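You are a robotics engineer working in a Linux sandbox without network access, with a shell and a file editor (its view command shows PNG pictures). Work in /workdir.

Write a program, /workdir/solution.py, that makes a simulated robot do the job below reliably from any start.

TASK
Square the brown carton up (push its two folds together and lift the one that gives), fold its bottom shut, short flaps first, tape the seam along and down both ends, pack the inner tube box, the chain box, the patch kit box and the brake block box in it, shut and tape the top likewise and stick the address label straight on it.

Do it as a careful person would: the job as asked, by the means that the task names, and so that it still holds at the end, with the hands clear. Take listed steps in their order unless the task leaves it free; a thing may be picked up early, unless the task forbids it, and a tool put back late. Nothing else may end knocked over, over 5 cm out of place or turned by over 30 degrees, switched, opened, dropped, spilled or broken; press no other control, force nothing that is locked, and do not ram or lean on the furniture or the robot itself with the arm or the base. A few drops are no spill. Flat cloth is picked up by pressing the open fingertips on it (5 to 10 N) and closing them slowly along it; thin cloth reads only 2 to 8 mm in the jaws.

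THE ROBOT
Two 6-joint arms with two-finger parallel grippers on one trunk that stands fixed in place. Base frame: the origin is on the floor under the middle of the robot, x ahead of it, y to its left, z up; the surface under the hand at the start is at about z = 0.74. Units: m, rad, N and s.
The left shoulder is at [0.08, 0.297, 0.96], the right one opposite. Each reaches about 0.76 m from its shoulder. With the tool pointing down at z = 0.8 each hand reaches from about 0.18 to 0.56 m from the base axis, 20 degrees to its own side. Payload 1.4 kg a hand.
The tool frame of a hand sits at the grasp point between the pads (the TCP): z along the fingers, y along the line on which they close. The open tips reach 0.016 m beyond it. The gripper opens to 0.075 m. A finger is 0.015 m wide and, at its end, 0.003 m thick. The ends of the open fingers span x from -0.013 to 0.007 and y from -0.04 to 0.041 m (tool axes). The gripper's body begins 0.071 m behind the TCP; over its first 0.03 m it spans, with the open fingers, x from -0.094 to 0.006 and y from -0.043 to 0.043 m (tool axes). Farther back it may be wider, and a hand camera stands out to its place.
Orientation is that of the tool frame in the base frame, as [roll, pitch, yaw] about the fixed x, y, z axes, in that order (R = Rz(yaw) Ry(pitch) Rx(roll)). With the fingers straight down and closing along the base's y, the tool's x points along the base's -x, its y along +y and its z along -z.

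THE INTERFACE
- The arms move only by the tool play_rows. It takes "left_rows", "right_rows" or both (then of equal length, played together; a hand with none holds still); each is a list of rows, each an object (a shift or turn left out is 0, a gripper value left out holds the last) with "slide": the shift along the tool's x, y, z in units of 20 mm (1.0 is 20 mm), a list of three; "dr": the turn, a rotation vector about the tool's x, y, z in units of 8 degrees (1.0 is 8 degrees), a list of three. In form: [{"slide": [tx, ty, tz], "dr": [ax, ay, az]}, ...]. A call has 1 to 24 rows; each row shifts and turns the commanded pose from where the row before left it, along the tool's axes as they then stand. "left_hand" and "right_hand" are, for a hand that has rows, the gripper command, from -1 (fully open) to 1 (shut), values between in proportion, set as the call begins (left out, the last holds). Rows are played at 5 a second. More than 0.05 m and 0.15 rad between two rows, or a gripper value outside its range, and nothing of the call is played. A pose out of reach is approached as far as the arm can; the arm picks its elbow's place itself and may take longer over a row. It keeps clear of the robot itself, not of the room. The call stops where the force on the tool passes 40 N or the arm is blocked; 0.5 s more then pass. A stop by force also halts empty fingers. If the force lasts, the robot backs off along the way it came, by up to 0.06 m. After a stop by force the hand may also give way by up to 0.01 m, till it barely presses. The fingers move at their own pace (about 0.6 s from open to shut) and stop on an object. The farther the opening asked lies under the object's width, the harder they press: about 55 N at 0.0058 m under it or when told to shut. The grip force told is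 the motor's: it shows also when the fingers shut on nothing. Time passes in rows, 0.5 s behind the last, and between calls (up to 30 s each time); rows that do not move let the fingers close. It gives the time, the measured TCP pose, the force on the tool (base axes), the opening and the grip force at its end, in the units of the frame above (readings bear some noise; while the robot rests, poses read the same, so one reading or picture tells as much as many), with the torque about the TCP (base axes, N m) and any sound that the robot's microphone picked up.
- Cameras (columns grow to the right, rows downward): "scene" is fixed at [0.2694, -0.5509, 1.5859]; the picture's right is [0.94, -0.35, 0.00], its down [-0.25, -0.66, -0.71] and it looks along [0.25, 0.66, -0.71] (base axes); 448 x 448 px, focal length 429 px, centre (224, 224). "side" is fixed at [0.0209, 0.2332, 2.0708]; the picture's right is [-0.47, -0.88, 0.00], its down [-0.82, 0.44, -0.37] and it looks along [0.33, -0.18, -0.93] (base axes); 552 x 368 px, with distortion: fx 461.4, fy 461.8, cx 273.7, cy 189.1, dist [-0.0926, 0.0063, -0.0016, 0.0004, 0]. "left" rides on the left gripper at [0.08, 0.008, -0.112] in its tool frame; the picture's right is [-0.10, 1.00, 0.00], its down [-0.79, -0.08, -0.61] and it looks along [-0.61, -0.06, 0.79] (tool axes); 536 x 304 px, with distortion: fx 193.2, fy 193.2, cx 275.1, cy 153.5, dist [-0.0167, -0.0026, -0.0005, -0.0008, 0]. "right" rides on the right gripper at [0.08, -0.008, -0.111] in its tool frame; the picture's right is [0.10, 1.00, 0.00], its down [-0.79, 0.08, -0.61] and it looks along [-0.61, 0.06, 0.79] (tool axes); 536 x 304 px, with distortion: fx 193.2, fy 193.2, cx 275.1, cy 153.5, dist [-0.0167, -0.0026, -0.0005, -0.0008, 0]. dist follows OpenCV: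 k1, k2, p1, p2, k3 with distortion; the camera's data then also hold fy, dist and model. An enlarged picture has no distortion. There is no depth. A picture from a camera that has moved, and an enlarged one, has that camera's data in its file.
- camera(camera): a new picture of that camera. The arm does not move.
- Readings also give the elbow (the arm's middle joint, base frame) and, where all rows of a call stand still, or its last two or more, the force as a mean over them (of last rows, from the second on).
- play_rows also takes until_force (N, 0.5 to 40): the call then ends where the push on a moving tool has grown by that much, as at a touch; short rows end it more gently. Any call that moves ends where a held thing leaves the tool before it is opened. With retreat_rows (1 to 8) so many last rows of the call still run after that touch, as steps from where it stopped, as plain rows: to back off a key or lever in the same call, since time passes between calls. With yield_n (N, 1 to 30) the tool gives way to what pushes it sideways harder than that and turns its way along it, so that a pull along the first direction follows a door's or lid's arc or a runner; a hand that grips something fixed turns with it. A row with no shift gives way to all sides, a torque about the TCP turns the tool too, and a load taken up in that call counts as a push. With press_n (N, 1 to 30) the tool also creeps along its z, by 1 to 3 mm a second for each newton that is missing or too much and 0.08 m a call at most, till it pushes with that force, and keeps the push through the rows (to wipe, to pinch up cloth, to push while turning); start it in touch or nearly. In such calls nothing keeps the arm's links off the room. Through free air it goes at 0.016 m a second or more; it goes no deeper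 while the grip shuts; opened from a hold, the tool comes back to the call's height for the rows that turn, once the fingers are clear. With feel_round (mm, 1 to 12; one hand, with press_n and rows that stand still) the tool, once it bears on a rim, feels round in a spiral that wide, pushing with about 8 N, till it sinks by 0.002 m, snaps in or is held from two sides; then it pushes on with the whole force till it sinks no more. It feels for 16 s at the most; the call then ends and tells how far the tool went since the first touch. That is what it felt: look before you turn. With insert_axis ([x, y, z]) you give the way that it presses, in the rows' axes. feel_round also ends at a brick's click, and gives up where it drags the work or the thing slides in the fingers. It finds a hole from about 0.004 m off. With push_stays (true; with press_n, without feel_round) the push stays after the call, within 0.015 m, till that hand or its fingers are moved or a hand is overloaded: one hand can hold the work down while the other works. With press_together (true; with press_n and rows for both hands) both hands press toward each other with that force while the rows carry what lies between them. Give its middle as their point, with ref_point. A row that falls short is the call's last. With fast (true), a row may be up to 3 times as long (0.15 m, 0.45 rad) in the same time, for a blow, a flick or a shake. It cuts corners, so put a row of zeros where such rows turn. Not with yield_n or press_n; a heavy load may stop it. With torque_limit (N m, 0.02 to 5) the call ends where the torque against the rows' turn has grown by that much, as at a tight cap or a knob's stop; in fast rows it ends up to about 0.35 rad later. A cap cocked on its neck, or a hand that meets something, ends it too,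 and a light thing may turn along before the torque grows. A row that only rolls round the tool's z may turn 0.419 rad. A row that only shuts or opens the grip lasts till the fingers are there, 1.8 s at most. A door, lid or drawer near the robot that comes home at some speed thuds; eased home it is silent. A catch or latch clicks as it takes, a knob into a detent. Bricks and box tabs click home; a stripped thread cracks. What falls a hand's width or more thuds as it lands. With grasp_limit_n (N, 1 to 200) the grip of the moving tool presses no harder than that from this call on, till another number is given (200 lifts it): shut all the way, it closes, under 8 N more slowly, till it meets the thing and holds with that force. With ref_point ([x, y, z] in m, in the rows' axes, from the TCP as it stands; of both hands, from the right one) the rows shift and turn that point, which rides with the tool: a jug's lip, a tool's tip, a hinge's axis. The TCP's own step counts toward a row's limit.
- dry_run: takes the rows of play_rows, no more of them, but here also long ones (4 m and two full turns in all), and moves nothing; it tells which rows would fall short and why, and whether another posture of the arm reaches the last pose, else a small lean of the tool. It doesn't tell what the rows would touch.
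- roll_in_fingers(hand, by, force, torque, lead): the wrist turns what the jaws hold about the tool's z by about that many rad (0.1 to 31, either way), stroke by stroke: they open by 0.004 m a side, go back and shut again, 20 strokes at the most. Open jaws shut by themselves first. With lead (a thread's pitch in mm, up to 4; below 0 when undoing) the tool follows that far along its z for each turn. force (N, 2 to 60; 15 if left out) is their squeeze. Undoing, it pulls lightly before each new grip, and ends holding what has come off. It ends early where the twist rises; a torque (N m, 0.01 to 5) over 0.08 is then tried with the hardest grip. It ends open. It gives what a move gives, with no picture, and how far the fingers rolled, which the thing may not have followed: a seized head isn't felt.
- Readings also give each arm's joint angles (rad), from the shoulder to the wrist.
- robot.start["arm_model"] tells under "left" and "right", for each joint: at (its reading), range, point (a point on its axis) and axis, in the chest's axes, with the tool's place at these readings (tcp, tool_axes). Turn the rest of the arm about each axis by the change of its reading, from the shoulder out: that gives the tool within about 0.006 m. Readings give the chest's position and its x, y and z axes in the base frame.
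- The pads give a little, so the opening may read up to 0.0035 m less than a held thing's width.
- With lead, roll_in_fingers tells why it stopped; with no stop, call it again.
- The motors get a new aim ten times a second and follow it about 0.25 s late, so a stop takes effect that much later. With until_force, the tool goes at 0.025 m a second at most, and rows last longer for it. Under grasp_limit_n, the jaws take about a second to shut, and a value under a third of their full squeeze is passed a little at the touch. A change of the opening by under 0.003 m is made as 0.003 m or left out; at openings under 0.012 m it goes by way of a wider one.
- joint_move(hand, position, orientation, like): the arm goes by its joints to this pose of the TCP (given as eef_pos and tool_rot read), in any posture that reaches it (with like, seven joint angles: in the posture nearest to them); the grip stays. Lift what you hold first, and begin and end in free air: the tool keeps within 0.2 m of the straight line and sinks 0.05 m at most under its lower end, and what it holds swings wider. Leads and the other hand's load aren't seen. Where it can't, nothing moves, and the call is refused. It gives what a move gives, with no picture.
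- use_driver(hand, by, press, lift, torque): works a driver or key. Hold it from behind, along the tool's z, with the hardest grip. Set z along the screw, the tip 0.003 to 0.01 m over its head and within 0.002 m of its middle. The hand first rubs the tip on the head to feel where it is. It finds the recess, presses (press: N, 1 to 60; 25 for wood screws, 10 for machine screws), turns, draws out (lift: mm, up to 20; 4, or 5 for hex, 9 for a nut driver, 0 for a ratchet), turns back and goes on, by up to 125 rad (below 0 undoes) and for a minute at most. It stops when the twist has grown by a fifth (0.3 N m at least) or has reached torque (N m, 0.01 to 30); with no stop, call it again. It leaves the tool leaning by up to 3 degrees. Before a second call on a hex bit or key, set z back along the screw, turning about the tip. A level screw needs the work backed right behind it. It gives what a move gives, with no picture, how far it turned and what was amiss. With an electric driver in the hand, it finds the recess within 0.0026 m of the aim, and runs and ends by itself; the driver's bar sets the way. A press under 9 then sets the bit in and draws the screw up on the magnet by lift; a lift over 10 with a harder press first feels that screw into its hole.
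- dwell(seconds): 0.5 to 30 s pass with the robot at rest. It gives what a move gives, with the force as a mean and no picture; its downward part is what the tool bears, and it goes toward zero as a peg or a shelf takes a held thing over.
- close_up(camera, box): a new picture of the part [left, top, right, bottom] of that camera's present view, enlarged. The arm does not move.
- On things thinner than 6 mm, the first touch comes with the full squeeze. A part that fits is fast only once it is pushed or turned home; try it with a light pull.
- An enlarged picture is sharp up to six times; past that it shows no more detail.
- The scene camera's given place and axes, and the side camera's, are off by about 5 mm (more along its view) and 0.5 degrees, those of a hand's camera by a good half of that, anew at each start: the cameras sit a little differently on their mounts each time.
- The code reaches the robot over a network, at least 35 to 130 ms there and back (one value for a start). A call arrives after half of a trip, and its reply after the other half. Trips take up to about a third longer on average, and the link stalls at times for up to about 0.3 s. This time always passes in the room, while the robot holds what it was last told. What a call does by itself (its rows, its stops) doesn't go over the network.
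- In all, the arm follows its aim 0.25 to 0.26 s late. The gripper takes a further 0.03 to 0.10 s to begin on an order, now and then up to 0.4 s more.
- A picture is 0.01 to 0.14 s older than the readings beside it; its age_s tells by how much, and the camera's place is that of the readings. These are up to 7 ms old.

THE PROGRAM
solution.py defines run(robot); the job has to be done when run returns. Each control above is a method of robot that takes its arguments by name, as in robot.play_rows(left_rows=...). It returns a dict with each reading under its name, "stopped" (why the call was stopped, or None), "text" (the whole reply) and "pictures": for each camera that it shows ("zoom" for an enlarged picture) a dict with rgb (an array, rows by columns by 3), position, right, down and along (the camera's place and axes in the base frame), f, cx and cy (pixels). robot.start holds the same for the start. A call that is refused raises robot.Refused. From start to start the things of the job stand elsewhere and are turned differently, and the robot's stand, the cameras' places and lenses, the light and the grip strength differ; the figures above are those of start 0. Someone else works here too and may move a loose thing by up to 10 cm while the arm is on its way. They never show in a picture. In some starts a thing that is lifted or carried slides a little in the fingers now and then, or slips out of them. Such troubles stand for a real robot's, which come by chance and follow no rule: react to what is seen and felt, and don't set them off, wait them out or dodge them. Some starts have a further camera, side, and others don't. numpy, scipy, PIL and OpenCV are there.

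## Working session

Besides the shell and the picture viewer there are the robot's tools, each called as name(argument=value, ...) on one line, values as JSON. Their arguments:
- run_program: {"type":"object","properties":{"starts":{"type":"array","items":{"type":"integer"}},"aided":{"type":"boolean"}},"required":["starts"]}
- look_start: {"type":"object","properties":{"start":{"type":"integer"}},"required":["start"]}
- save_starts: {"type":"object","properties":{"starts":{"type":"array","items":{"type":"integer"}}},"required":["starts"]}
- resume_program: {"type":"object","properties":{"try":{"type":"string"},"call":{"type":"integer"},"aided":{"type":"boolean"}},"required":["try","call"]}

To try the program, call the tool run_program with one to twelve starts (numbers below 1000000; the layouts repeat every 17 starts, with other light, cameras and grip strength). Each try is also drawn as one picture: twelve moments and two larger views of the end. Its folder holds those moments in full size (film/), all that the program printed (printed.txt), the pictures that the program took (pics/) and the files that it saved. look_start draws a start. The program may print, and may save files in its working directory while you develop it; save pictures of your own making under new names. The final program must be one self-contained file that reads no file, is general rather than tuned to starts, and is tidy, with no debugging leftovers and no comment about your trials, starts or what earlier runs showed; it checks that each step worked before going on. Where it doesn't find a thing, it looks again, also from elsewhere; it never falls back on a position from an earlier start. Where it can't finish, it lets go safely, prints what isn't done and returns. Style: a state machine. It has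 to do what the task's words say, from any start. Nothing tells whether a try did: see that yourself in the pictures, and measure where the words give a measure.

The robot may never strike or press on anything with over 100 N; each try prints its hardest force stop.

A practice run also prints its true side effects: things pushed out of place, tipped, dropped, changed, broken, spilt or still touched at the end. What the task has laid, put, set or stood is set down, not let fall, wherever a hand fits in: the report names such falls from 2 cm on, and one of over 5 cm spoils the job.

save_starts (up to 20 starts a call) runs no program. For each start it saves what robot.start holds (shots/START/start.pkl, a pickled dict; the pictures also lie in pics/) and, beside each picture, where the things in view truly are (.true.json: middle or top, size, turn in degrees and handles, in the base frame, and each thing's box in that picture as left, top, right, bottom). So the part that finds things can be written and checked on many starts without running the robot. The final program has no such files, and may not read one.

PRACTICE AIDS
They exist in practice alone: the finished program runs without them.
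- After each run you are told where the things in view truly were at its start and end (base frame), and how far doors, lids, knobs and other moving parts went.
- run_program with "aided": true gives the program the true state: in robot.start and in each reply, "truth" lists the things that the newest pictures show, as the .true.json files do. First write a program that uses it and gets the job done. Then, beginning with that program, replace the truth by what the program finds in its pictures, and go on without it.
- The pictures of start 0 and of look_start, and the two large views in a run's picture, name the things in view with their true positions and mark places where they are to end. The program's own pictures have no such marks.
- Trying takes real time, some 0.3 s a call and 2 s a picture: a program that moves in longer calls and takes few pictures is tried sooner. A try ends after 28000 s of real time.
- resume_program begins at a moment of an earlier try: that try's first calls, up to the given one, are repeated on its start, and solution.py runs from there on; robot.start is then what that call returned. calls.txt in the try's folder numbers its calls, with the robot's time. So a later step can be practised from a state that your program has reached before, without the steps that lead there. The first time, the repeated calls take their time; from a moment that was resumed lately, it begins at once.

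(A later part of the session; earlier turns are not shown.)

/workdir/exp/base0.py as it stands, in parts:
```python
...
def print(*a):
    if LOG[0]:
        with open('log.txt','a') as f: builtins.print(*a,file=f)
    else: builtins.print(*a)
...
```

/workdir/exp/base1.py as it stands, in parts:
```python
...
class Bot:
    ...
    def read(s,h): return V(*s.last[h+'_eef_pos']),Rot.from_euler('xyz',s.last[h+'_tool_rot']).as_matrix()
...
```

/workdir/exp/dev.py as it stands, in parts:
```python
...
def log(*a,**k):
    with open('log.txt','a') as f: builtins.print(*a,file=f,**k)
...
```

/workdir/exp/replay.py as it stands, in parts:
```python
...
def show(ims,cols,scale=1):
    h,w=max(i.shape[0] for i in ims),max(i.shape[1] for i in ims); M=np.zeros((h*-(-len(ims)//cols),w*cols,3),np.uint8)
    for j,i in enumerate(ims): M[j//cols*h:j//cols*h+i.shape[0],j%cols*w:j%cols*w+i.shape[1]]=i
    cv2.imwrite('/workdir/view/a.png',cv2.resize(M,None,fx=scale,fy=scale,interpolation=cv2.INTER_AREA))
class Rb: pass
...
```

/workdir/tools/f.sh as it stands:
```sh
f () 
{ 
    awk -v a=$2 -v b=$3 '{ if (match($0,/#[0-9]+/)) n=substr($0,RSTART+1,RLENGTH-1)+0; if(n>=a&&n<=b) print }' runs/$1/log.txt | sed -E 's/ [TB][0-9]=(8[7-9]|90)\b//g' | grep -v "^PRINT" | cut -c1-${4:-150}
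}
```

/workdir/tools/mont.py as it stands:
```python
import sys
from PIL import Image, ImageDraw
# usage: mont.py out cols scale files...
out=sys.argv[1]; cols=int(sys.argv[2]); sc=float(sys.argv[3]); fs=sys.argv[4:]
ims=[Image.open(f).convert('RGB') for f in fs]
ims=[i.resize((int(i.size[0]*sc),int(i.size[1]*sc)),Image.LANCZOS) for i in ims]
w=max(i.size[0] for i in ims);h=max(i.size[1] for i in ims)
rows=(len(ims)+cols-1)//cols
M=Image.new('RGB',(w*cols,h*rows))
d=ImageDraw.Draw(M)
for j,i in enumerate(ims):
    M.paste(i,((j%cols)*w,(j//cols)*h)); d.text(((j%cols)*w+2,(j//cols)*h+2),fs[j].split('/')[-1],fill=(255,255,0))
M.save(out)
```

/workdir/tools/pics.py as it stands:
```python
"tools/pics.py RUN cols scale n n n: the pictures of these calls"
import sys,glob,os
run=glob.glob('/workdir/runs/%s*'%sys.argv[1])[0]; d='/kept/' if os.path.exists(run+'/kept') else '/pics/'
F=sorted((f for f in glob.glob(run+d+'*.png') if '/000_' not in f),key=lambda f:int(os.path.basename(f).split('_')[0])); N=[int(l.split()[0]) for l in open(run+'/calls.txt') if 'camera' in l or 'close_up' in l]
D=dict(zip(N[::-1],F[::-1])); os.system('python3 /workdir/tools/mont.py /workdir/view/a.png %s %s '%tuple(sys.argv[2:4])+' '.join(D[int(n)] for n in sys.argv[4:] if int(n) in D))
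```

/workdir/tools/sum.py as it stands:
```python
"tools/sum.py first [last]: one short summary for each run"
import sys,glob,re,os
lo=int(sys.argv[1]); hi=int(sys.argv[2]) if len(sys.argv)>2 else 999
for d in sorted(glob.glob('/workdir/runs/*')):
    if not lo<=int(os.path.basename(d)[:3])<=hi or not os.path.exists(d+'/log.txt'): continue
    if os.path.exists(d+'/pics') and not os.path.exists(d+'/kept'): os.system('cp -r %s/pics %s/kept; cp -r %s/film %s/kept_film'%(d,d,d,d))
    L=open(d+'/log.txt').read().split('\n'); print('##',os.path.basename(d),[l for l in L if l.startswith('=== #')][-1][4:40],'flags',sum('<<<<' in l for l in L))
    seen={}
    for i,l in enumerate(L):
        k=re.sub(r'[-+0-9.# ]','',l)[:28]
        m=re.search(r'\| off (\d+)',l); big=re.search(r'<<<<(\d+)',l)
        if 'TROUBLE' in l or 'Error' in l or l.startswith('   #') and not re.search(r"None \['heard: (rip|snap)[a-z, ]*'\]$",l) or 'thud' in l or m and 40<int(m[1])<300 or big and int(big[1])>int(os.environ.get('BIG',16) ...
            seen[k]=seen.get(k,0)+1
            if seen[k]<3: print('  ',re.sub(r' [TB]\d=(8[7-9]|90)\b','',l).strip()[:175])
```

run_program(starts=[111,112,113,114,115], aided=true)

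```text
start 111: the program ran to its end; ended at 1673 s after 1054 calls; force stops 1, the hardest at 47 N; side effects: none; picture: runs/111_start111/film.png
truly, at the start (base frame, m): brown carton middle [0.471, -0.118, 0.742], turned -71.0 degrees; inner tube box middle [0.377, 0.124, 0.761], turned 0.0 degrees; brown carton inside top [0.429, -0.133, 0.823], turned -71.0 degrees; chain box middle [0.375, 0.279, 0.755], turned 84.0 degrees; patch kit box middle [0.514, 0.211, 0.752], turned -20.0 degrees; brake block box middle [0.479, 0.097, 0.755], turned -176.0 degrees; address label middle [0.632, 0.19, 0.815], turned -67.0 degrees; brown carton left bottom flap middle [0.379, -0.118, 0.748], turned to 0.0 degrees (shut 90.0, open 0.0); brown carton front bottom flap middle [0.385, -0.148, 0.742], turned to 0.0 degrees (shut 90.0, open 0.0); brown carton left wall middle [0.461, -0.09, 0.748], turned to 2.0 degrees (shut 90.0, open 0.0); brown carton back bottom flap middle [0.437, -0.299, 0.751], turned to 0.0 degrees (shut 90.0, open 0.0); brown carton left top flap middle [0.544, -0.061, 0.748], turned to 0.0 degrees (shut 90.0, open 0.0); brown carton right bottom flap middle [0.45, -0.326, 0.745], turned to -0.0 degrees (shut 90.0, open 0.0); brown carton front top flap middle [0.557, -0.089, 0.742], turned to 0.0 degrees (shut 90.0, open 0.0); brown carton back wall middle [0.523, -0.269, 0.751], turned to 178.0 degrees (shut 90.0, open 0.0); brown carton right wall middle [0.533, -0.298, 0.745], turned to 2.0 degrees (shut 90.0, open 0.0)
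truly, at the end (base frame, m): brown carton middle [0.488, -0.08, 0.792], turned -93.0 degrees; inner tube box middle [0.404, -0.129, 0.768], turned -92.0 degrees; brown carton inside top [0.407, -0.075, 0.748], turned -93.0 degrees; chain box middle [0.415, -0.015, 0.762], turned -94.0 degrees; patch kit box middle [0.402, -0.139, 0.801], turned -94.0 degrees; brake block box middle [0.41, -0.019, 0.792], turned -94.0 degrees; address label middle [0.361, -0.085, 0.845], turned 177.0 degrees; brown carton right top flap middle [0.401, -0.148, 0.839], turned to 90.0 degrees (shut 90.0, open 0.0); brown carton back top flap middle [0.365, -0.077, 0.843], turned to 90.3 degrees (shut 90.0, open 0.0); brown carton right wall middle [0.4, -0.189, 0.792], turned to 88.5 degrees (shut 90.0, open 0.0); brown carton front top flap middle [0.448, -0.078, 0.843], turned to 90.2 degrees (shut 90.0, open 0.0)
truly, parts that move: brown carton left bottom flap turns from 90 (shut) to 0 (open) degrees: 0 at the start, -8.2 to 118.2 on the way, 89.7 at the end; brown carton front bottom flap turns from 90 (shut) to 0 (open) degrees: 0 at the start, 0 to 90.3 on the way, 90 at the end; brown carton left wall turns from 90 (shut) to 0 (open) degrees: 2 at the start, 2 to 135 on the way, 88.5 at the end; brown carton back bottom flap turns from 90 (shut) to 0 (open) degrees: 0 at the start, -1.8 to 90.3 on the way, 90 at the end; brown carton left top flap turns from 90 (shut) to 0 (open) degrees: 0 at the start, -2.3 to 108.9 on the way, 90 at the end; brown carton right bottom flap turns from 90 (shut) to 0 (open) degrees: -0 at the start, -4.1 to 112.5 on the way, 89.7 at the end; brown carton front top flap turns from 90 (shut) to 0 (open) degrees: 0 at the start, -0.6 to 90.3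 on the way, 90.2 at the end; brown carton back wall turns from 90 (shut) to 0 (open) degrees: 178 at the start, 45 to 178 on the way, 91.5 at the end
square_up: a move was cut short: stopped in row 11 (left hand): the force on the tool passed its limit at 47 N (the readings are from after the stop);
tape: the gun has turned in the fingers
Done.

start 112: the program ran to its end; ended at 1530 s after 923 calls; force stops 0; side effects: none; picture: runs/111_start112/film.png
truly, at the start (base frame, m): brown carton middle [0.288, -0.08, 0.742], turned -76.0 degrees; inner tube box middle [0.262, 0.168, 0.761], turned -89.0 degrees; brown carton inside top [0.245, -0.091, 0.823], turned -76.0 degrees; chain box middle [0.236, 0.305, 0.755], turned -55.0 degrees; patch kit box middle [0.407, 0.226, 0.752], turned 143.0 degrees; brake block box middle [0.432, 0.349, 0.755], turned 50.0 degrees; address label middle [0.521, 0.244, 0.815], turned -90.0 degrees; brown carton left wall middle [0.281, -0.051, 0.748], turned to 2.0 degrees (shut 90.0, open 0.0); brown carton left bottom flap middle [0.196, -0.072, 0.748], turned to 0.0 degrees (shut 90.0, open 0.0); brown carton front bottom flap middle [0.2, -0.102, 0.742], turned to 0.0 degrees (shut 90.0, open 0.0); brown carton left top flap middle [0.366, -0.029, 0.748], turned to 0.0 degrees (shut 90.0, open 0.0); brown carton front top flap middle [0.377, -0.057, 0.742], turned to 0.0 degrees (shut 90.0, open 0.0); brown carton back wall middle [0.328, -0.235, 0.751], turned to 178.0 degrees (shut 90.0, open 0.0); brown carton back bottom flap middle [0.24, -0.257, 0.751], turned to 0.0 degrees (shut 90.0, open 0.0); brown carton back top flap middle [0.417, -0.212, 0.751], turned to 0.0 degrees (shut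 90.0, open 0.0); label feeder middle [0.547, 0.244, 0.777], turned -90.0 degrees
truly, at the end (base frame, m): brown carton middle [0.483, -0.091, 0.792], turned -94.0 degrees; inner tube box middle [0.398, -0.133, 0.768], turned -92.0 degrees; brown carton inside top [0.401, -0.085, 0.748], turned -94.0 degrees; chain box middle [0.407, -0.025, 0.762], turned 84.0 degrees; patch kit box middle [0.399, -0.143, 0.801], turned 87.0 degrees; address label middle [0.361, -0.089, 0.845], turned 176.0 degrees; brown carton right top flap middle [0.396, -0.155, 0.839], turned to 90.0 degrees (shut 90.0, open 0.0); brown carton back top flap middle [0.36, -0.081, 0.843], turned to 90.3 degrees (shut 90.0, open 0.0); brown carton right wall middle [0.393, -0.196, 0.792], turned to 90.1 degrees (shut 90.0, open 0.0); brown carton front top flap middle [0.442, -0.088, 0.843], turned to 90.2 degrees (shut 90.0, open 0.0)
truly, parts that move: brown carton left wall turns from 90 (shut) to 0 (open) degrees: 2 at the start, 2 to 135 on the way, 90.1 at the end; brown carton left bottom flap turns from 90 (shut) to 0 (open) degrees: 0 at the start, -0.4 to 114.5 on the way, 89.7 at the end; brown carton front bottom flap turns from 90 (shut) to 0 (open) degrees: 0 at the start, -0.8 to 90.3 on the way, 90 at the end; brown carton left top flap turns from 90 (shut) to 0 (open) degrees: 0 at the start, 0 to 112.1 on the way, 90 at the end; brown carton front top flap turns from 90 (shut) to 0 (open) degrees: 0 at the start, -0.4 to 90.3 on the way, 90.2 at the end; brown carton back wall turns from 90 (shut) to 0 (open) degrees: 178 at the start, 45 to 178 on the way, 89.9 at the end; brown carton back bottom flap turns from 90 (shut) to 0 (open) degrees: 0 at the start, 0 to 90.3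 on the way, 90 at the end; brown carton back top flap turns from 90 (shut) to 0 (open) degrees: 0 at the start, 0 to 90.3 on the way, 90.3 at the end
Done.

start 113: the program ran to its end; ended at 2497 s after 1375 calls; force stops 0; side effects: none; picture: runs/111_start113/film.png
truly, at the start (base frame, m): brown carton middle [0.45, -0.09, 0.742], turned -90.0 degrees; inner tube box middle [0.476, 0.132, 0.761], turned 29.0 degrees; brown carton inside top [0.405, -0.09, 0.823], turned -90.0 degrees; chain box middle [0.33, 0.24, 0.755], turned -128.0 degrees; patch kit box middle [0.626, -0.011, 0.752], turned 76.0 degrees; brake block box middle [0.511, 0.27, 0.755], turned 147.0 degrees; address label middle [0.625, 0.14, 0.815], turned -90.0 degrees; brown carton left bottom flap middle [0.363, -0.06, 0.748], turned to 0.0 degrees (shut 90.0, open 0.0); brown carton front bottom flap middle [0.359, -0.09, 0.742], turned to 0.0 degrees (shut 90.0, open 0.0); brown carton left wall middle [0.45, -0.06, 0.748], turned to 2.0 degrees (shut 90.0, open 0.0); brown carton back bottom flap middle [0.359, -0.25, 0.751], turned to 0.0 degrees (shut 90.0, open 0.0); brown carton right bottom flap middle [0.362, -0.28, 0.745], turned to -0.0 degrees (shut 90.0, open 0.0); brown carton back wall middle [0.45, -0.25, 0.751], turned to 178.0 degrees (shut 90.0, open 0.0); brown carton right wall middle [0.45, -0.28, 0.745], turned to 2.0 degrees (shut 90.0, open 0.0); brown carton left top flap middle [0.537, -0.06, 0.748], turned to 0.0 degrees (shut 90.0, open 0.0); brown carton front top flap middle [0.541, -0.09, 0.742], turned to 0.0 degrees (shut 90.0, open 0.0)
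truly, at the end (base frame, m): brown carton middle [0.486, -0.086, 0.792], turned -96.0 degrees; inner tube box middle [0.395, -0.128, 0.768], turned -96.0 degrees; brown carton inside top [0.404, -0.077, 0.748], turned -96.0 degrees; chain box middle [0.415, -0.018, 0.762], turned -96.0 degrees; patch kit box middle [0.392, -0.14, 0.801], turned 84.0 degrees; brake block box middle [0.411, -0.02, 0.792], turned -96.0 degrees; address label middle [0.369, -0.089, 0.845], turned 175.0 degrees; brown carton right top flap middle [0.396, -0.15, 0.839], turned to 90.0 degrees (shut 90.0, open 0.0); brown carton back top flap middle [0.363, -0.077, 0.843], turned to 90.2 degrees (shut 90.0, open 0.0); brown carton right wall middle [0.392, -0.19, 0.792], turned to 88.5 degrees (shut 90.0, open 0.0)
truly, parts that move: brown carton left bottom flap turns from 90 (shut) to 0 (open) degrees: 0 at the start, -3.7 to 111.6 on the way, 89.7 at the end; brown carton front bottom flap turns from 90 (shut) to 0 (open) degrees: 0 at the start, -2.2 to 90.3 on the way, 90 at the end; brown carton left wall turns from 90 (shut) to 0 (open) degrees: 2 at the start, 2 to 135 on the way, 88.5 at the end; brown carton back bottom flap turns from 90 (shut) to 0 (open) degrees: 0 at the start, -1.9 to 90.3 on the way, 90 at the end; brown carton right bottom flap turns from 90 (shut) to 0 (open) degrees: -0 at the start, -5.4 to 111.8 on the way, 89.7 at the end; brown carton back wall turns from 90 (shut) to 0 (open) degrees: 178 at the start, 45 to 178 on the way, 91.5 at the end; brown carton right wall turns from 90 (shut) to 0 (open) degrees: 2 at the start, 2 to 135 on the way, 88.5 at the end; brown carton left top flap turns from 90 (shut) to 0 (open) degrees: 0 at the start, -12.8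 to 108.9 on the way, 90 at the end
fold_long_flaps: no posture serves to bend a flap
fold_short_flaps: the carton cannot be shut where it stands
pack: no posture serves to pack the patch kit box
tape_far_end: the carton is not to be seen
tape_far_end: a move was cut short: right hand out of reach, approached as far as the arm can: row 7 (row 7: the arm would meet the other arm; short b
Done.

start 114: the program ran to its end; ended at 1466 s after 910 calls; force stops 0; side effects: none; picture: runs/111_start114/film.png
truly, at the start (base frame, m): brown carton middle [0.414, -0.019, 0.742], turned -79.0 degrees; inner tube box middle [0.356, 0.189, 0.761], turned 35.0 degrees; brown carton inside top [0.37, -0.027, 0.823], turned -79.0 degrees; chain box middle [0.266, 0.328, 0.755], turned -77.0 degrees; patch kit box middle [0.407, 0.366, 0.752], turned 91.0 degrees; brake block box middle [0.556, 0.13, 0.755], turned -95.0 degrees; address label middle [0.507, 0.254, 0.815], turned -69.0 degrees; brown carton left bottom flap middle [0.322, -0.005, 0.748], turned to 0.0 degrees (shut 90.0, open 0.0); brown carton front bottom flap middle [0.324, -0.036, 0.742], turned to 0.0 degrees (shut 90.0, open 0.0); brown carton left wall middle [0.408, 0.011, 0.748], turned to 2.0 degrees (shut 90.0, open 0.0); brown carton back bottom flap middle [0.353, -0.193, 0.751], turned to 0.0 degrees (shut 90.0, open 0.0); brown carton left top flap middle [0.494, 0.027, 0.748], turned to 0.0 degrees (shut 90.0, open 0.0); brown carton right bottom flap middle [0.362, -0.222, 0.745], turned to -0.0 degrees (shut 90.0, open 0.0); label feeder middle [0.531, 0.264, 0.777], turned -69.0 degrees; brown carton back wall middle [0.443, -0.176, 0.751], turned to 178.0 degrees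 (shut 90.0, open 0.0); brown carton front top flap middle [0.503, -0.002, 0.742], turned to 0.0 degrees (shut 90.0, open 0.0)
truly, at the end (base frame, m): brown carton middle [0.491, -0.09, 0.792], turned -97.0 degrees; inner tube box middle [0.402, -0.136, 0.768], turned -96.0 degrees; chain box middle [0.419, -0.022, 0.762], turned 83.0 degrees; patch kit box middle [0.4, -0.142, 0.801], turned -97.0 degrees; brake block box middle [0.417, -0.025, 0.792], turned -97.0 degrees; address label middle [0.366, -0.087, 0.845], turned 175.0 degrees; brown carton right top flap middle [0.4, -0.153, 0.839], turned to 90.0 degrees (shut 90.0, open 0.0); brown carton back top flap middle [0.368, -0.08, 0.843], turned to 90.3 degrees (shut 90.0, open 0.0); brown carton right wall middle [0.396, -0.194, 0.792], turned to 88.4 degrees (shut 90.0, open 0.0); brown carton front top flap middle [0.45, -0.085, 0.843], turned to 90.2 degrees (shut 90.0, open 0.0)
truly, parts that move: brown carton left bottom flap turns from 90 (shut) to 0 (open) degrees: 0 at the start, -4 to 119.1 on the way, 89.7 at the end; brown carton front bottom flap turns from 90 (shut) to 0 (open) degrees: 0 at the start, 0 to 90.3 on the way, 90 at the end; brown carton left wall turns from 90 (shut) to 0 (open) degrees: 2 at the start, 2 to 135 on the way, 88.4 at the end; brown carton back bottom flap turns from 90 (shut) to 0 (open) degrees: 0 at the start, 0 to 90.3 on the way, 90 at the end; brown carton left top flap turns from 90 (shut) to 0 (open) degrees: 0 at the start, -1.8 to 112.1 on the way, 90 at the end; brown carton right bottom flap turns from 90 (shut) to 0 (open) degrees: -0 at the start, -8.2 to 116.2 on the way, 89.7 at the end; brown carton back wall turns from 90 (shut) to 0 (open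) degrees: 178 at the start, 45 to 178 on the way, 91.6 at the end; brown carton front top flap turns from 90 (shut) to 0 (open) degrees: 0 at the start, -7 to 90.3 on the way, 90.2 at the end
pack: the inner tube box is not to be seen
Done.

start 115: the program ran to its end; ended at 1391 s after 873 calls; force stops 0; side effects: none; picture: runs/111_start115/film.png
truly, at the start (base frame, m): brown carton middle [0.251, -0.009, 0.742], turned -85.0 degrees; inner tube box middle [0.255, 0.173, 0.761], turned 6.0 degrees; brown carton inside top [0.206, -0.013, 0.823], turned -85.0 degrees; chain box middle [0.253, 0.266, 0.755], turned 4.0 degrees; patch kit box middle [0.441, 0.356, 0.752], turned 10.0 degrees; brake block box middle [0.352, 0.261, 0.755], turned 90.0 degrees; address label middle [0.489, 0.179, 0.815], turned -77.0 degrees; brown carton left wall middle [0.248, 0.021, 0.748], turned to 2.0 degrees (shut 90.0, open 0.0); brown carton left top flap middle [0.335, 0.03, 0.748], turned to 0.0 degrees (shut 90.0, open 0.0); brown carton front top flap middle [0.342, 0.0, 0.742], turned to 0.0 degrees (shut 90.0, open 0.0); brown carton left bottom flap middle [0.161, 0.013, 0.748], turned to 0.0 degrees (shut 90.0, open 0.0); brown carton front bottom flap middle [0.16, -0.017, 0.742], turned to 0.0 degrees (shut 90.0, open 0.0); brown carton back wall middle [0.266, -0.168, 0.751], turned to 178.0 degrees (shut 90.0, open 0.0); brown carton back top flap middle [0.357, -0.159, 0.751], turned to 0.0 degrees (shut 90.0, open 0.0); brown carton back bottom flap middle [0.175, -0.176, 0.751], turned to 0.0 degrees (shut 90.0, open 0.0); label feeder middle [0.514, 0.185, 0.777], turned -77.0 degrees
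truly, at the end (base frame, m): brown carton middle [0.49, -0.082, 0.792], turned -93.0 degrees; inner tube box middle [0.403, -0.131, 0.768], turned 86.0 degrees; chain box middle [0.417, -0.016, 0.762], turned 86.0 degrees; brake block box middle [0.417, -0.022, 0.792], turned -94.0 degrees; address label middle [0.367, -0.09, 0.845], turned 177.0 degrees; brown carton right top flap middle [0.403, -0.151, 0.839], turned to 90.0 degrees (shut 90.0, open 0.0); brown carton back top flap middle [0.367, -0.08, 0.843], turned to 90.3 degrees (shut 90.0, open 0.0); brown carton right wall middle [0.402, -0.191, 0.792], turned to 88.2 degrees (shut 90.0, open 0.0)
truly, parts that move: brown carton left wall turns from 90 (shut) to 0 (open) degrees: 2 at the start, 2 to 135 on the way, 88.2 at the end; brown carton left top flap turns from 90 (shut) to 0 (open) degrees: 0 at the start, -1.6 to 111.5 on the way, 90 at the end; brown carton front top flap turns from 90 (shut) to 0 (open) degrees: 0 at the start, -0.6 to 90.3 on the way, 90.2 at the end; brown carton left bottom flap turns from 90 (shut) to 0 (open) degrees: 0 at the start, 0 to 119.1 on the way, 89.7 at the end; brown carton front bottom flap turns from 90 (shut) to 0 (open) degrees: 0 at the start, -1.9 to 90.3 on the way, 90 at the end; brown carton back wall turns from 90 (shut) to 0 (open) degrees: 178 at the start, 45 to 178 on the way, 91.8 at the end; brown carton back top flap turns from 90 (shut) to 0 (open) degrees: 0 at the start, -0.6 to 90.3 on the way, 90.3 at the end; brown carton back bottom flap turns from 90 (shut) to 0 (open) degrees: 0 at the start, -1.5 to 90.3 on the way, 90 at the end
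Done.
```

```bash
cd /workdir; python3 tools/sum.py 111 | cut -c1-200 | head -70; grep -h gains runs/111_start*/log.txt
```

```text
## 111_start111 #1053 finish t=1669 cpu=143  flags 13
   #183 stopped in row 11 (left hand): the force on the tool passed its limit at 47 N (the readings are from after the stop); the commanded pose is now the measured one []
   TROUBLE a move was cut short: stopped in row 11 (left hand): the force on the tool passed its limit at 47 N (the readings are from after the stop); the commanded pose is now t
   #205 take_stock carton 0.398 -0.138 0.785 u95 z0.00 th31  | off 50 lslr 22.25/0.11 1s +1 +0 -1 yaw-0.3 th-0
   TROUBLE the gun has turned in the fingers #420 ['tape:2453']
   #615 None ["left hand out of reach, approached as far as the arm can: row 1 (row 1: the arm can't take that pose from this posture; short by 0.0 m and 0.052 rad)"]
   #707 pack chain box [ 0.426 -0.018  0.762] 86 | off 26 sr 0.67/0.13 0s +18 +1 +0 yaw-0.8 <<<<19
## 111_start112 #922 finish t=1526 cpu=134  flags 8
## 111_start113 #1373 finish t=2490 cpu=213  flags 66
   #118 squeeze_folds carton 0.389 -0.180 0.764 u88 z0.00 th14  | off 24 slr 4.87/0.13 2s -5 +7 +8 yaw+4.8 th-6  <<<<19
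   #203 fold_short_flaps carton 0.429 -0.030 0.871 u88 z-1.00 th88 B0=38 T1=5 B2=7 | off 19 slr 4.24/1.01 1s -9 -55 -1 yaw-4.3 th+2 B0+22 B1+13 B2+95 B3+3 <<<<95
   #213 fold_short_flaps carton 0.423 -0.040 0.872 u91 z-1.00 th87 B0=38 T1=5 B2=2 | off 133 slr 4.12/0.05 1s +35 +5 -1 yaw+32.9 th+3 B0+57 B1+16 B2+93 B3+4 <<<<93
   TROUBLE no posture serves to bend a flap #213 ['fold_long_flaps:2368', 'pinch:2357', 'approach:2016', '<lambda>:2357', 'best_of:607']
   #236 take_stock carton 0.426 -0.066 0.871 u99 z-1.00 th87 B0=38 T1=5 B2=4 | off 105 lslr 11.74/0.63 3s -15 +9 -1 yaw-5.6 th+0 B0+12 T1-4 T2-5 B2+49 <<<<49
   TROUBLE the carton cannot be shut where it stands #266 ['fold_short_flaps:2340', 'approach:2016', 'plan:2334']
   #288 take_stock patch kit box [ 0.627 -0.011  0.752] 65 | off 298 lslr 0.00/0.16 1s +1 -0 +0 yaw-11.5 <<<<18
   #645 pack carton 0.341 -0.029 0.792 u140 z1.00 th89 | off 315 slr 0.74/0.35 0s -30 -156 +0 yaw+50.8 th+1 T2-6 T3+10 <<<<235
   TROUBLE no posture serves to pack the patch kit box #645 ['pack:2568', 'approach:2016', 'plan:2566', 'best_of:607']
   #685 take_stock carton 0.439 -0.098 0.792 u117 z1.00 th89 T3=11 | off 220 lslr 4.89/0.82 2s -26 +11 +0 yaw+29.3 th+1 T1+3 T2-7 T3-6 <<<<72
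   #685 take_stock patch kit box [0.38  0.049 0.752] 67 | off 372 lslr 0.00/0.00 0s -25 -72 +0 yaw-39.7 <<<<136
   #714 carry carton 0.438 -0.094 0.792 u118 z1.00 th89 | off 20 slr 6.43/0.25 0s -10 -5 +0 yaw+27.4 th+2 T2-7 T3+10 <<<<53
   #722 carry carton 0.438 -0.094 0.792 u118 z1.00 th89 T3=9 | off 54 slr 6.59/0.08 0s -5 -2 +0 yaw+0.0 th+2 T0+7
   #787 take_box brake block box [0.431 0.303 0.755] -34 | off 78 slr 0.51/0.10 0s -1 +4 +0 yaw-1.5
   #969 tape_far_end carton 0.404 -0.080 0.792 u84 z1.00 th88 | off 11 sl 0.22/0.01 0s -13 +9 +0 yaw-1.2 th+2  <<<<18
   TROUBLE the carton is not to be seen #969 ['tape_far_end:2466', 'find:1841']
   #1100 None ['right hand out of reach, approached as far as the arm can: row 7 (row 7: the arm would meet the other arm; short by 0.004 m and 0.017 rad)', 'heard: rip']
   TROUBLE a move was cut short: right hand out of reach, approached as far as the arm can: row 7 (row 7: the arm would meet the other arm; short by 0.004 m and 0.017 rad) #1102 
   #1104 None ['left hand out of reach, approached as far as the arm can: row 7 (row 7: the arm would meet the other arm; short by 0.005 m and 0.0 rad)']
## 111_start114 #909 finish t=1462 cpu=147  flags 15
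   #47 take_in label [0.5   0.259 0.815] 22 | off 64 slrl 5.43/0.01 2s -7 +5 +0 yaw+1.1 <<<<10
   TROUBLE the inner tube box is not to be seen #445 ['pack:2571', 'find:1841']
## 111_start115 #871 finish t=1384 cpu=121  flags 7
   gains #533 scene 5555555555555555554456655....
   gains #535 left ..........23333344565........
   gains #537 left .......55555555444445....2333
   gains #957 scene 5555555555555555555555555....
   gains #959 left ...................--....3333
   gains #370 scene 444445455555555555555333.....
   gains #373 left ......--------1233343....2333
   gains #376 left .....5555555565555555....3444
   gains #380 left ........5555555444445....3333
   gains #385 right .....................6655....
   gains #813 scene 444444444444555555555........
   gains #816 left ................-----....4333
   gains #819 left 6........556555555555....2222
   gains #823 left 454545555555555555566....4333
   gains #828 right 55555554444444444442.5555....
   gains #469 scene .............................
   gains #472 left .--------------------....3444
   gains #475 left ....55555555555556555....3333
   gains #479 left .....5455555555544444....2223
   gains #484 right 5555555.......1....445555....
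   gains #1015 scene .............................
   gains #1018 left ...........----------....---2
   gains #1020 left .........................----
   gains #1023 left .........................----
   gains #1027 right 544444444-----------.5555....
   gains #1029 right 555555553----------..6655....
   gains #1034 right 5555555554---------..........
   gains #1149 scene .............................
   gains #1152 left ......55555555555552-....---2
   gains #1154 left .........................----
   gains #1158 left .....---------123332-....----
   gains #1163 right 555555555444444443...6555....
   gains #1165 right 5555555555555555555--........
   gains #1169 right 555554544444444443--.6555....
   gains #1259 scene .............................
   gains #1262 left .....---------1223333....3223
   gains #1264 left 233334444444445455555....3434
   gains #1268 left .......65555566555555....4434
   gains #1273 right 44444444444443333333-5555....
   gains #364 scene 55555555555555555555-5555....
   gains #367 left ..-------------------....3322
   gains #369 left 565556566655655555555....3333
   gains #815 scene 5555555555555555555555555....
   gains #818 left ..........65555555554....3333
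   gains #297 scene 333344444444455555555........
   gains #300 left ..-------------------....3222
   gains #303 left .45555554555444444444....4343
   gains #306 left .....5555555554555554....3333
   gains #311 right 555555555444....2....5555....
   gains #756 scene 333334444444545555555........
   gains #759 left ..........11222334343........
   gains #761 left 555566666655555555555....4333
   gains #765 left .....5555555555545554....5434
   gains #770 right 5555555555...........4555....
```

```bash
cd /workdir; cat > tools/ends.py <<'EOF'
"tools/ends.py RUN: the last close-up of each try"
import sys,glob,cv2,numpy as np
ims=[]
for run in sorted(glob.glob('/workdir/runs/%s_*'%sys.argv[1])):
    f=sorted(glob.glob(run+'/film/*.png')+glob.glob(run+'/kept_film/*.png'),key=lambda f:f.split('/')[-1])[-1]; im=cv2.imread(f); im=cv2.resize(im,(380,380),interpolation=cv2.INTER_AREA)
    cv2.putText(im,run.split('start')[-1],(4,16),0,.6,(0,255,255),2); ims.append(im)
c=min(len(ims),5 if len(ims)>6 else 3); ims+=[ims[0]*0]*(-len(ims)%c)
cv2.imwrite('/workdir/view/a.png',np.vstack([np.hstack(ims[i:i+c]) for i in range(0,len(ims),c)]))
EOF
python3 tools/ends.py 111; source tools/f.sh; f 111_start113 185 300 180 | grep -v "^[lr] "
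```

```text
#186 true_up carton 0.414 -0.083 0.871 u88 z-1.00 th89 T1=5 | off 10 slr 1.50/0.01 0s -8 +2 -1 yaw-0.7 th+0  <<<<9
=== #186 fold_short_flaps t=333 cpu=59 
#196 fold_short_flaps carton 0.414 -0.083 0.871 u88 z-1.00 th89 T1=5 | off 5 slr 5.28/0.08 0s -4 +1 -1 yaw+0.0 th+1 B0+4 B1+4 
#203 fold_short_flaps carton 0.429 -0.030 0.871 u88 z-1.00 th88 B0=38 T1=5 B2=7 | off 19 slr 4.24/1.01 1s -9 -55 -1 yaw-4.3 th+2 B0+22 B1+13 B2+95 B3+3 <<<<95
#213 fold_short_flaps carton 0.423 -0.040 0.872 u91 z-1.00 th87 B0=38 T1=5 B2=2 | off 133 slr 4.12/0.05 1s +35 +5 -1 yaw+32.9 th+3 B0+57 B1+16 B2+93 B3+4 <<<<93
=== #213 fold_long_flaps t=381 cpu=64 
TROUBLE no posture serves to bend a flap #213 ['fold_long_flaps:2368', 'pinch:2357', 'approach:2016', '<lambda>:2357', 'best_of:607']
pinch_plan right 14560 of 8: 0:joints[  17   58   14  104   34 -109]; 0:arm sph23/50 -2mm; 0:arm* sph23/50 -15mm; 1:joints[  17   63   14   99   34 -109]; 2:joints[  16   57   26  
=== #213 take_stock t=381 cpu=64 
#236 take_stock carton 0.426 -0.066 0.871 u99 z-1.00 th87 B0=38 T1=5 B2=4 | off 105 lslr 11.74/0.63 3s -15 +9 -1 yaw-5.6 th+0 B0+12 T1-4 T2-5 B2+49 <<<<49
#236 take_stock gun [ 0.413 -0.592  0.769] 22 | off 19 lslr 2.75/0.04 1s  
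#236 take_stock inner tube box [0.472 0.134 0.761] -152 | off 1 lslr 0.11/0.13 1s -4 +2 +0 yaw-0.9 
#256 take_stock inner tube box [0.472 0.134 0.761] -152 | off 1 lslr 2.92/0.05 0s -4 +2 +0 yaw-0.9 
#256 take_stock chain box [0.326 0.249 0.755] 52 | off 6 lslr 2.57/0.16 1s -4 +9 +0 yaw+0.0 <<<<10
#256 take_stock patch kit box [ 0.623 -0.009  0.752] -104 | off 5 lslr 0.83/0.07 1s -3 +2 +0 yaw+0.4 
#256 take_stock brake block box [0.506 0.271 0.755] -29 | off 11 lslr 1.65/0.40 1s -5 +1 +0 yaw+3.7 <<<<11
=== #256 fold_short_flaps t=512 cpu=76 
#266 fold_short_flaps carton 0.440 -0.094 0.886 u100 z-0.99 th87 B0=38 B2=56 | off 68 slr 4.27/0.18 1s -14 -13 -16 yaw+3.2 th-4 B0+11 B1+9 T2-3 B2-6 B3+6 <<<<29
TROUBLE the carton cannot be shut where it stands #266 ['fold_short_flaps:2340', 'approach:2016', 'plan:2334']
=== #266 take_stock t=532 cpu=80 
#288 take_stock carton 0.435 -0.096 0.871 u99 z-1.00 th86 B0=39 T2=-3 B2=25 | off 19 lslr 11.97/0.16 0s -6 +1 -1 yaw-0.0 th-1 T1-3 B1-3 B3+4 
#288 take_stock gun [ 0.419 -0.597  0.769] 21 | off 10 lslr 1.85/0.04 1s  
#288 take_stock inner tube box [0.471 0.131 0.761] -152 | off 3 lslr 0.92/0.02 1s -5 -1 +0 yaw-1.1 
#288 take_stock chain box [0.327 0.247 0.755] 54 | off 6 lslr 0.38/0.00 1s -3 +7 +0 yaw+2.4 <<<<11
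#288 take_stock patch kit box [ 0.627 -0.011  0.752] 65 | off 298 lslr 0.00/0.16 1s +1 -0 +0 yaw-11.5 <<<<18
```

View /workdir/view/a.png

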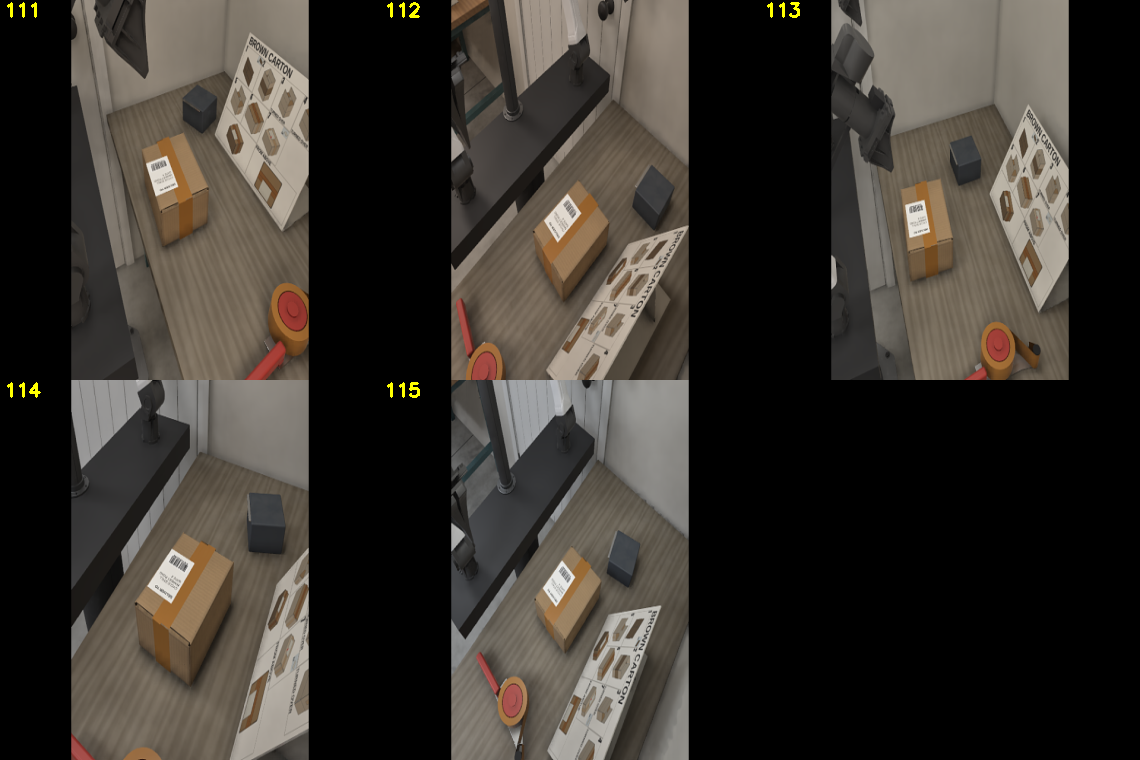

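```bash
cd /workdir; python3 tools/pics.py 111_start113 3 0.7 194 195 196 201 202 203 264 265 266; sed -n 196,204p runs/111_start113/calls.txt | tr '\n' ';'
```

```text
196 353.0 s camera;197 358.7 s play_rows;198 364.1 s play_rows;199 365.7 s play_rows;200 368.3 s play_rows;201 368.4 s close_up;202 368.5 s camera;203 368.6 s camera;204 371.0 s play_rows;
```

View /workdir/view/a.png

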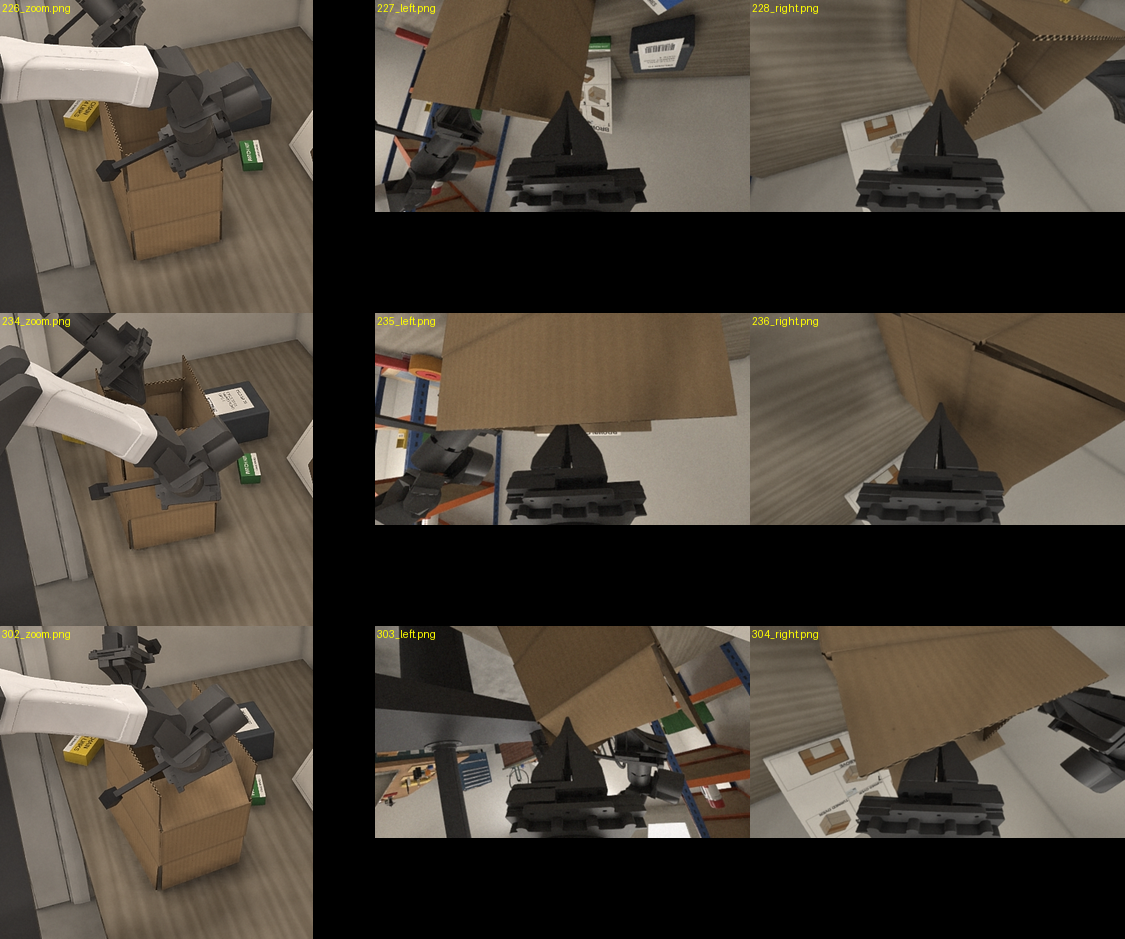

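```bash
cd /workdir; python3 - <<'EOF'
import glob,re
for f in sorted(glob.glob('runs/09[4-9]*/log.txt')+glob.glob('runs/1*/log.txt')):
    L=open(f).read().split('\n'); 
    for i,l in enumerate(L):
        if l.startswith('===') and 'fold_short_flaps' in l:
            o=[]
            for m in L[i+1:]:
                if m.startswith('==='): break
                if 'fold_short_flaps carton' in m: o.append(m)
            if len(o)>=3:
                a,b,c=[m.split('|')[0].split() for m in o[-3:]]; e='B' if 'z-' in a[7] else 'T'
                print(f[5:17],e,a[8],'dx %+.0f dy %+.0f'%(1e3*(float(b[3])-float(a[3])),1e3*(float(b[4])-float(a[4]))),[x for x in b[9:] if x[:2] in(e+'0',e+'2')],'err',o[-3].split('s ')[-1][:40])
EOF
```

```text
094_start100 B th81 dx +2 dy -3 ['B0=63', 'B2=107'] err -6 +0 -1 yaw-0.3 th+0 B2+3 
094_start101 B th86 dx +5 dy +0 ['B0=65', 'B2=111'] err +1 +0 -1 yaw-0.1 th+0 B0-4 B2+3 
094_start101 T th89 dx +0 dy +0 ['T0=64', 'T2=101'] err +1 +2 +0 yaw-0.3 th+0  
094_start103 B th72 dx +15 dy -5 ['B0=65', 'B2=109'] err +2 -1 -1 yaw-0.2 th+0 B0+3 B1-3 B3+4 
094_start103 B th86 dx +0 dy +0 ['B0=77', 'B2=113'] err +2 -3 -1 yaw-0.2 th+1  
101_start102 B th87 dx -2 dy +4 ['B0=61', 'B2=112'] err -4 +1 +0 yaw-0.1 th+1  
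104_start105 B th94 dx +1 dy +1 ['B0=64', 'B2=108'] err -1 -0 -1 yaw+0.3 th+1 B0+3 
104_start105 T th90 dx +0 dy +0 ['T0=62', 'T2=104'] err -1 +1 +0 yaw-0.1 th+1  
104_start106 B th86 dx -1 dy +1 ['B0=65', 'B2=109'] err -2 -1 -1 yaw+1.0 th-0 T0-3 B1+5 
104_start106 T th88 dx +0 dy +0 ['T0=60', 'T2=102'] err -1 -1 +0 yaw+0.3 th+0 T3+3 
107_start104 B th88 dx -1 dy +4 ['B0=65', 'B2=105'] err +1 -0 -1 yaw+0.3 th-0  
107_start104 T th91 dx +0 dy +0 ['T0=62', 'T2=104'] err -1 -0 +0 yaw+0.1 th+0  
107_start106 B th88 dx +4 dy -1 ['B0=64', 'B2=109'] err -3 -4 -1 yaw+0.0 th+0 T0-3 B1+5 T2+4 B3+
107_start106 T th89 dx +0 dy +0 ['T0=61', 'T2=104'] err -2 -1 +0 yaw+0.6 th+1 T3+4 
107_start107 B th90 dx +1 dy -1 ['B0=63', 'B2=110'] err -2 -1 -1 yaw+0.9 th+0 T0-3 B1+3 B3+4 
107_start107 T th90 dx +0 dy -1 ['T0=60', 'T2=98'] err -3 +0 +0 yaw+0.1 th+0 T3+3 
110_start108 B th92 dx +4 dy +0 ['B0=65', 'B2=110'] err -3 +3 -1 yaw-0.7 th+0 B1-4 B2+3 B3+5 
110_start109 B th90 dx +3 dy -3 ['B0=65', 'B2=112'] err -4 +0 -1 yaw-0.4 th-0 B3+4 
110_start109 T th90 dx +0 dy +0 ['T0=58', 'T2=108'] err -5 +1 +0 yaw+0.1 th+0  
110_start110 B th93 dx +1 dy +0 ['B0=66', 'B2=110'] err -1 -0 -1 yaw-0.1 th+0 B3+4 
111_start111 B th88 dx +2 dy +2 ['B0=65', 'B2=103'] err +2 +1 -1 yaw-0.1 th+0 B1-3 
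111_start111 T th88 dx +0 dy +0 ['T0=60', 'T2=103'] err +2 +2 +0 yaw+0.1 th+1  
111_start112 B th90 dx -1 dy +6 ['B0=63', 'B2=103'] err +0 +2 -1 yaw+2.2 th-1 B1+6 B2-4 B3-3 
111_start112 T th90 dx +0 dy +0 ['T0=63', 'T2=104'] err -0 +1 +0 yaw+0.5 th+0 T3+6 
111_start113 B th89 dx +15 dy +53 ['B0=38', 'B2=7'] err -4 +1 -1 yaw+0.0 th+1 B0+4 B1+4 
111_start113 B th86 dx -3 dy +4 ['B0=62', 'B2=112'] err -7 +4 -1 yaw+0.1 th-1 B1-3 B3+5 <<<<8
111_start113 T th89 dx +1 dy +0 ['T0=61', 'T2=108'] err -4 +2 +0 yaw-0.0 th+1 T0+7 
111_start114 B th92 dx +4 dy +2 ['B0=65', 'B2=111'] err -1 +1 -1 yaw+1.2 th+0 B0+3 T1+3 B1+4 B3+
111_start114 T th88 dx +0 dy +0 ['T0=61', 'T2=107'] err -3 +2 +0 yaw+0.9 th+0 T0+3 
111_start115 B th87 dx +8 dy +8 ['B0=65', 'B2=114'] err -4 +1 -1 yaw+0.2 th-1  
111_start115 T th88 dx +1 dy +0 ['T0=63', 'T2=107'] err -3 -1 +0 yaw+0.2 th+0 T3+3 
```

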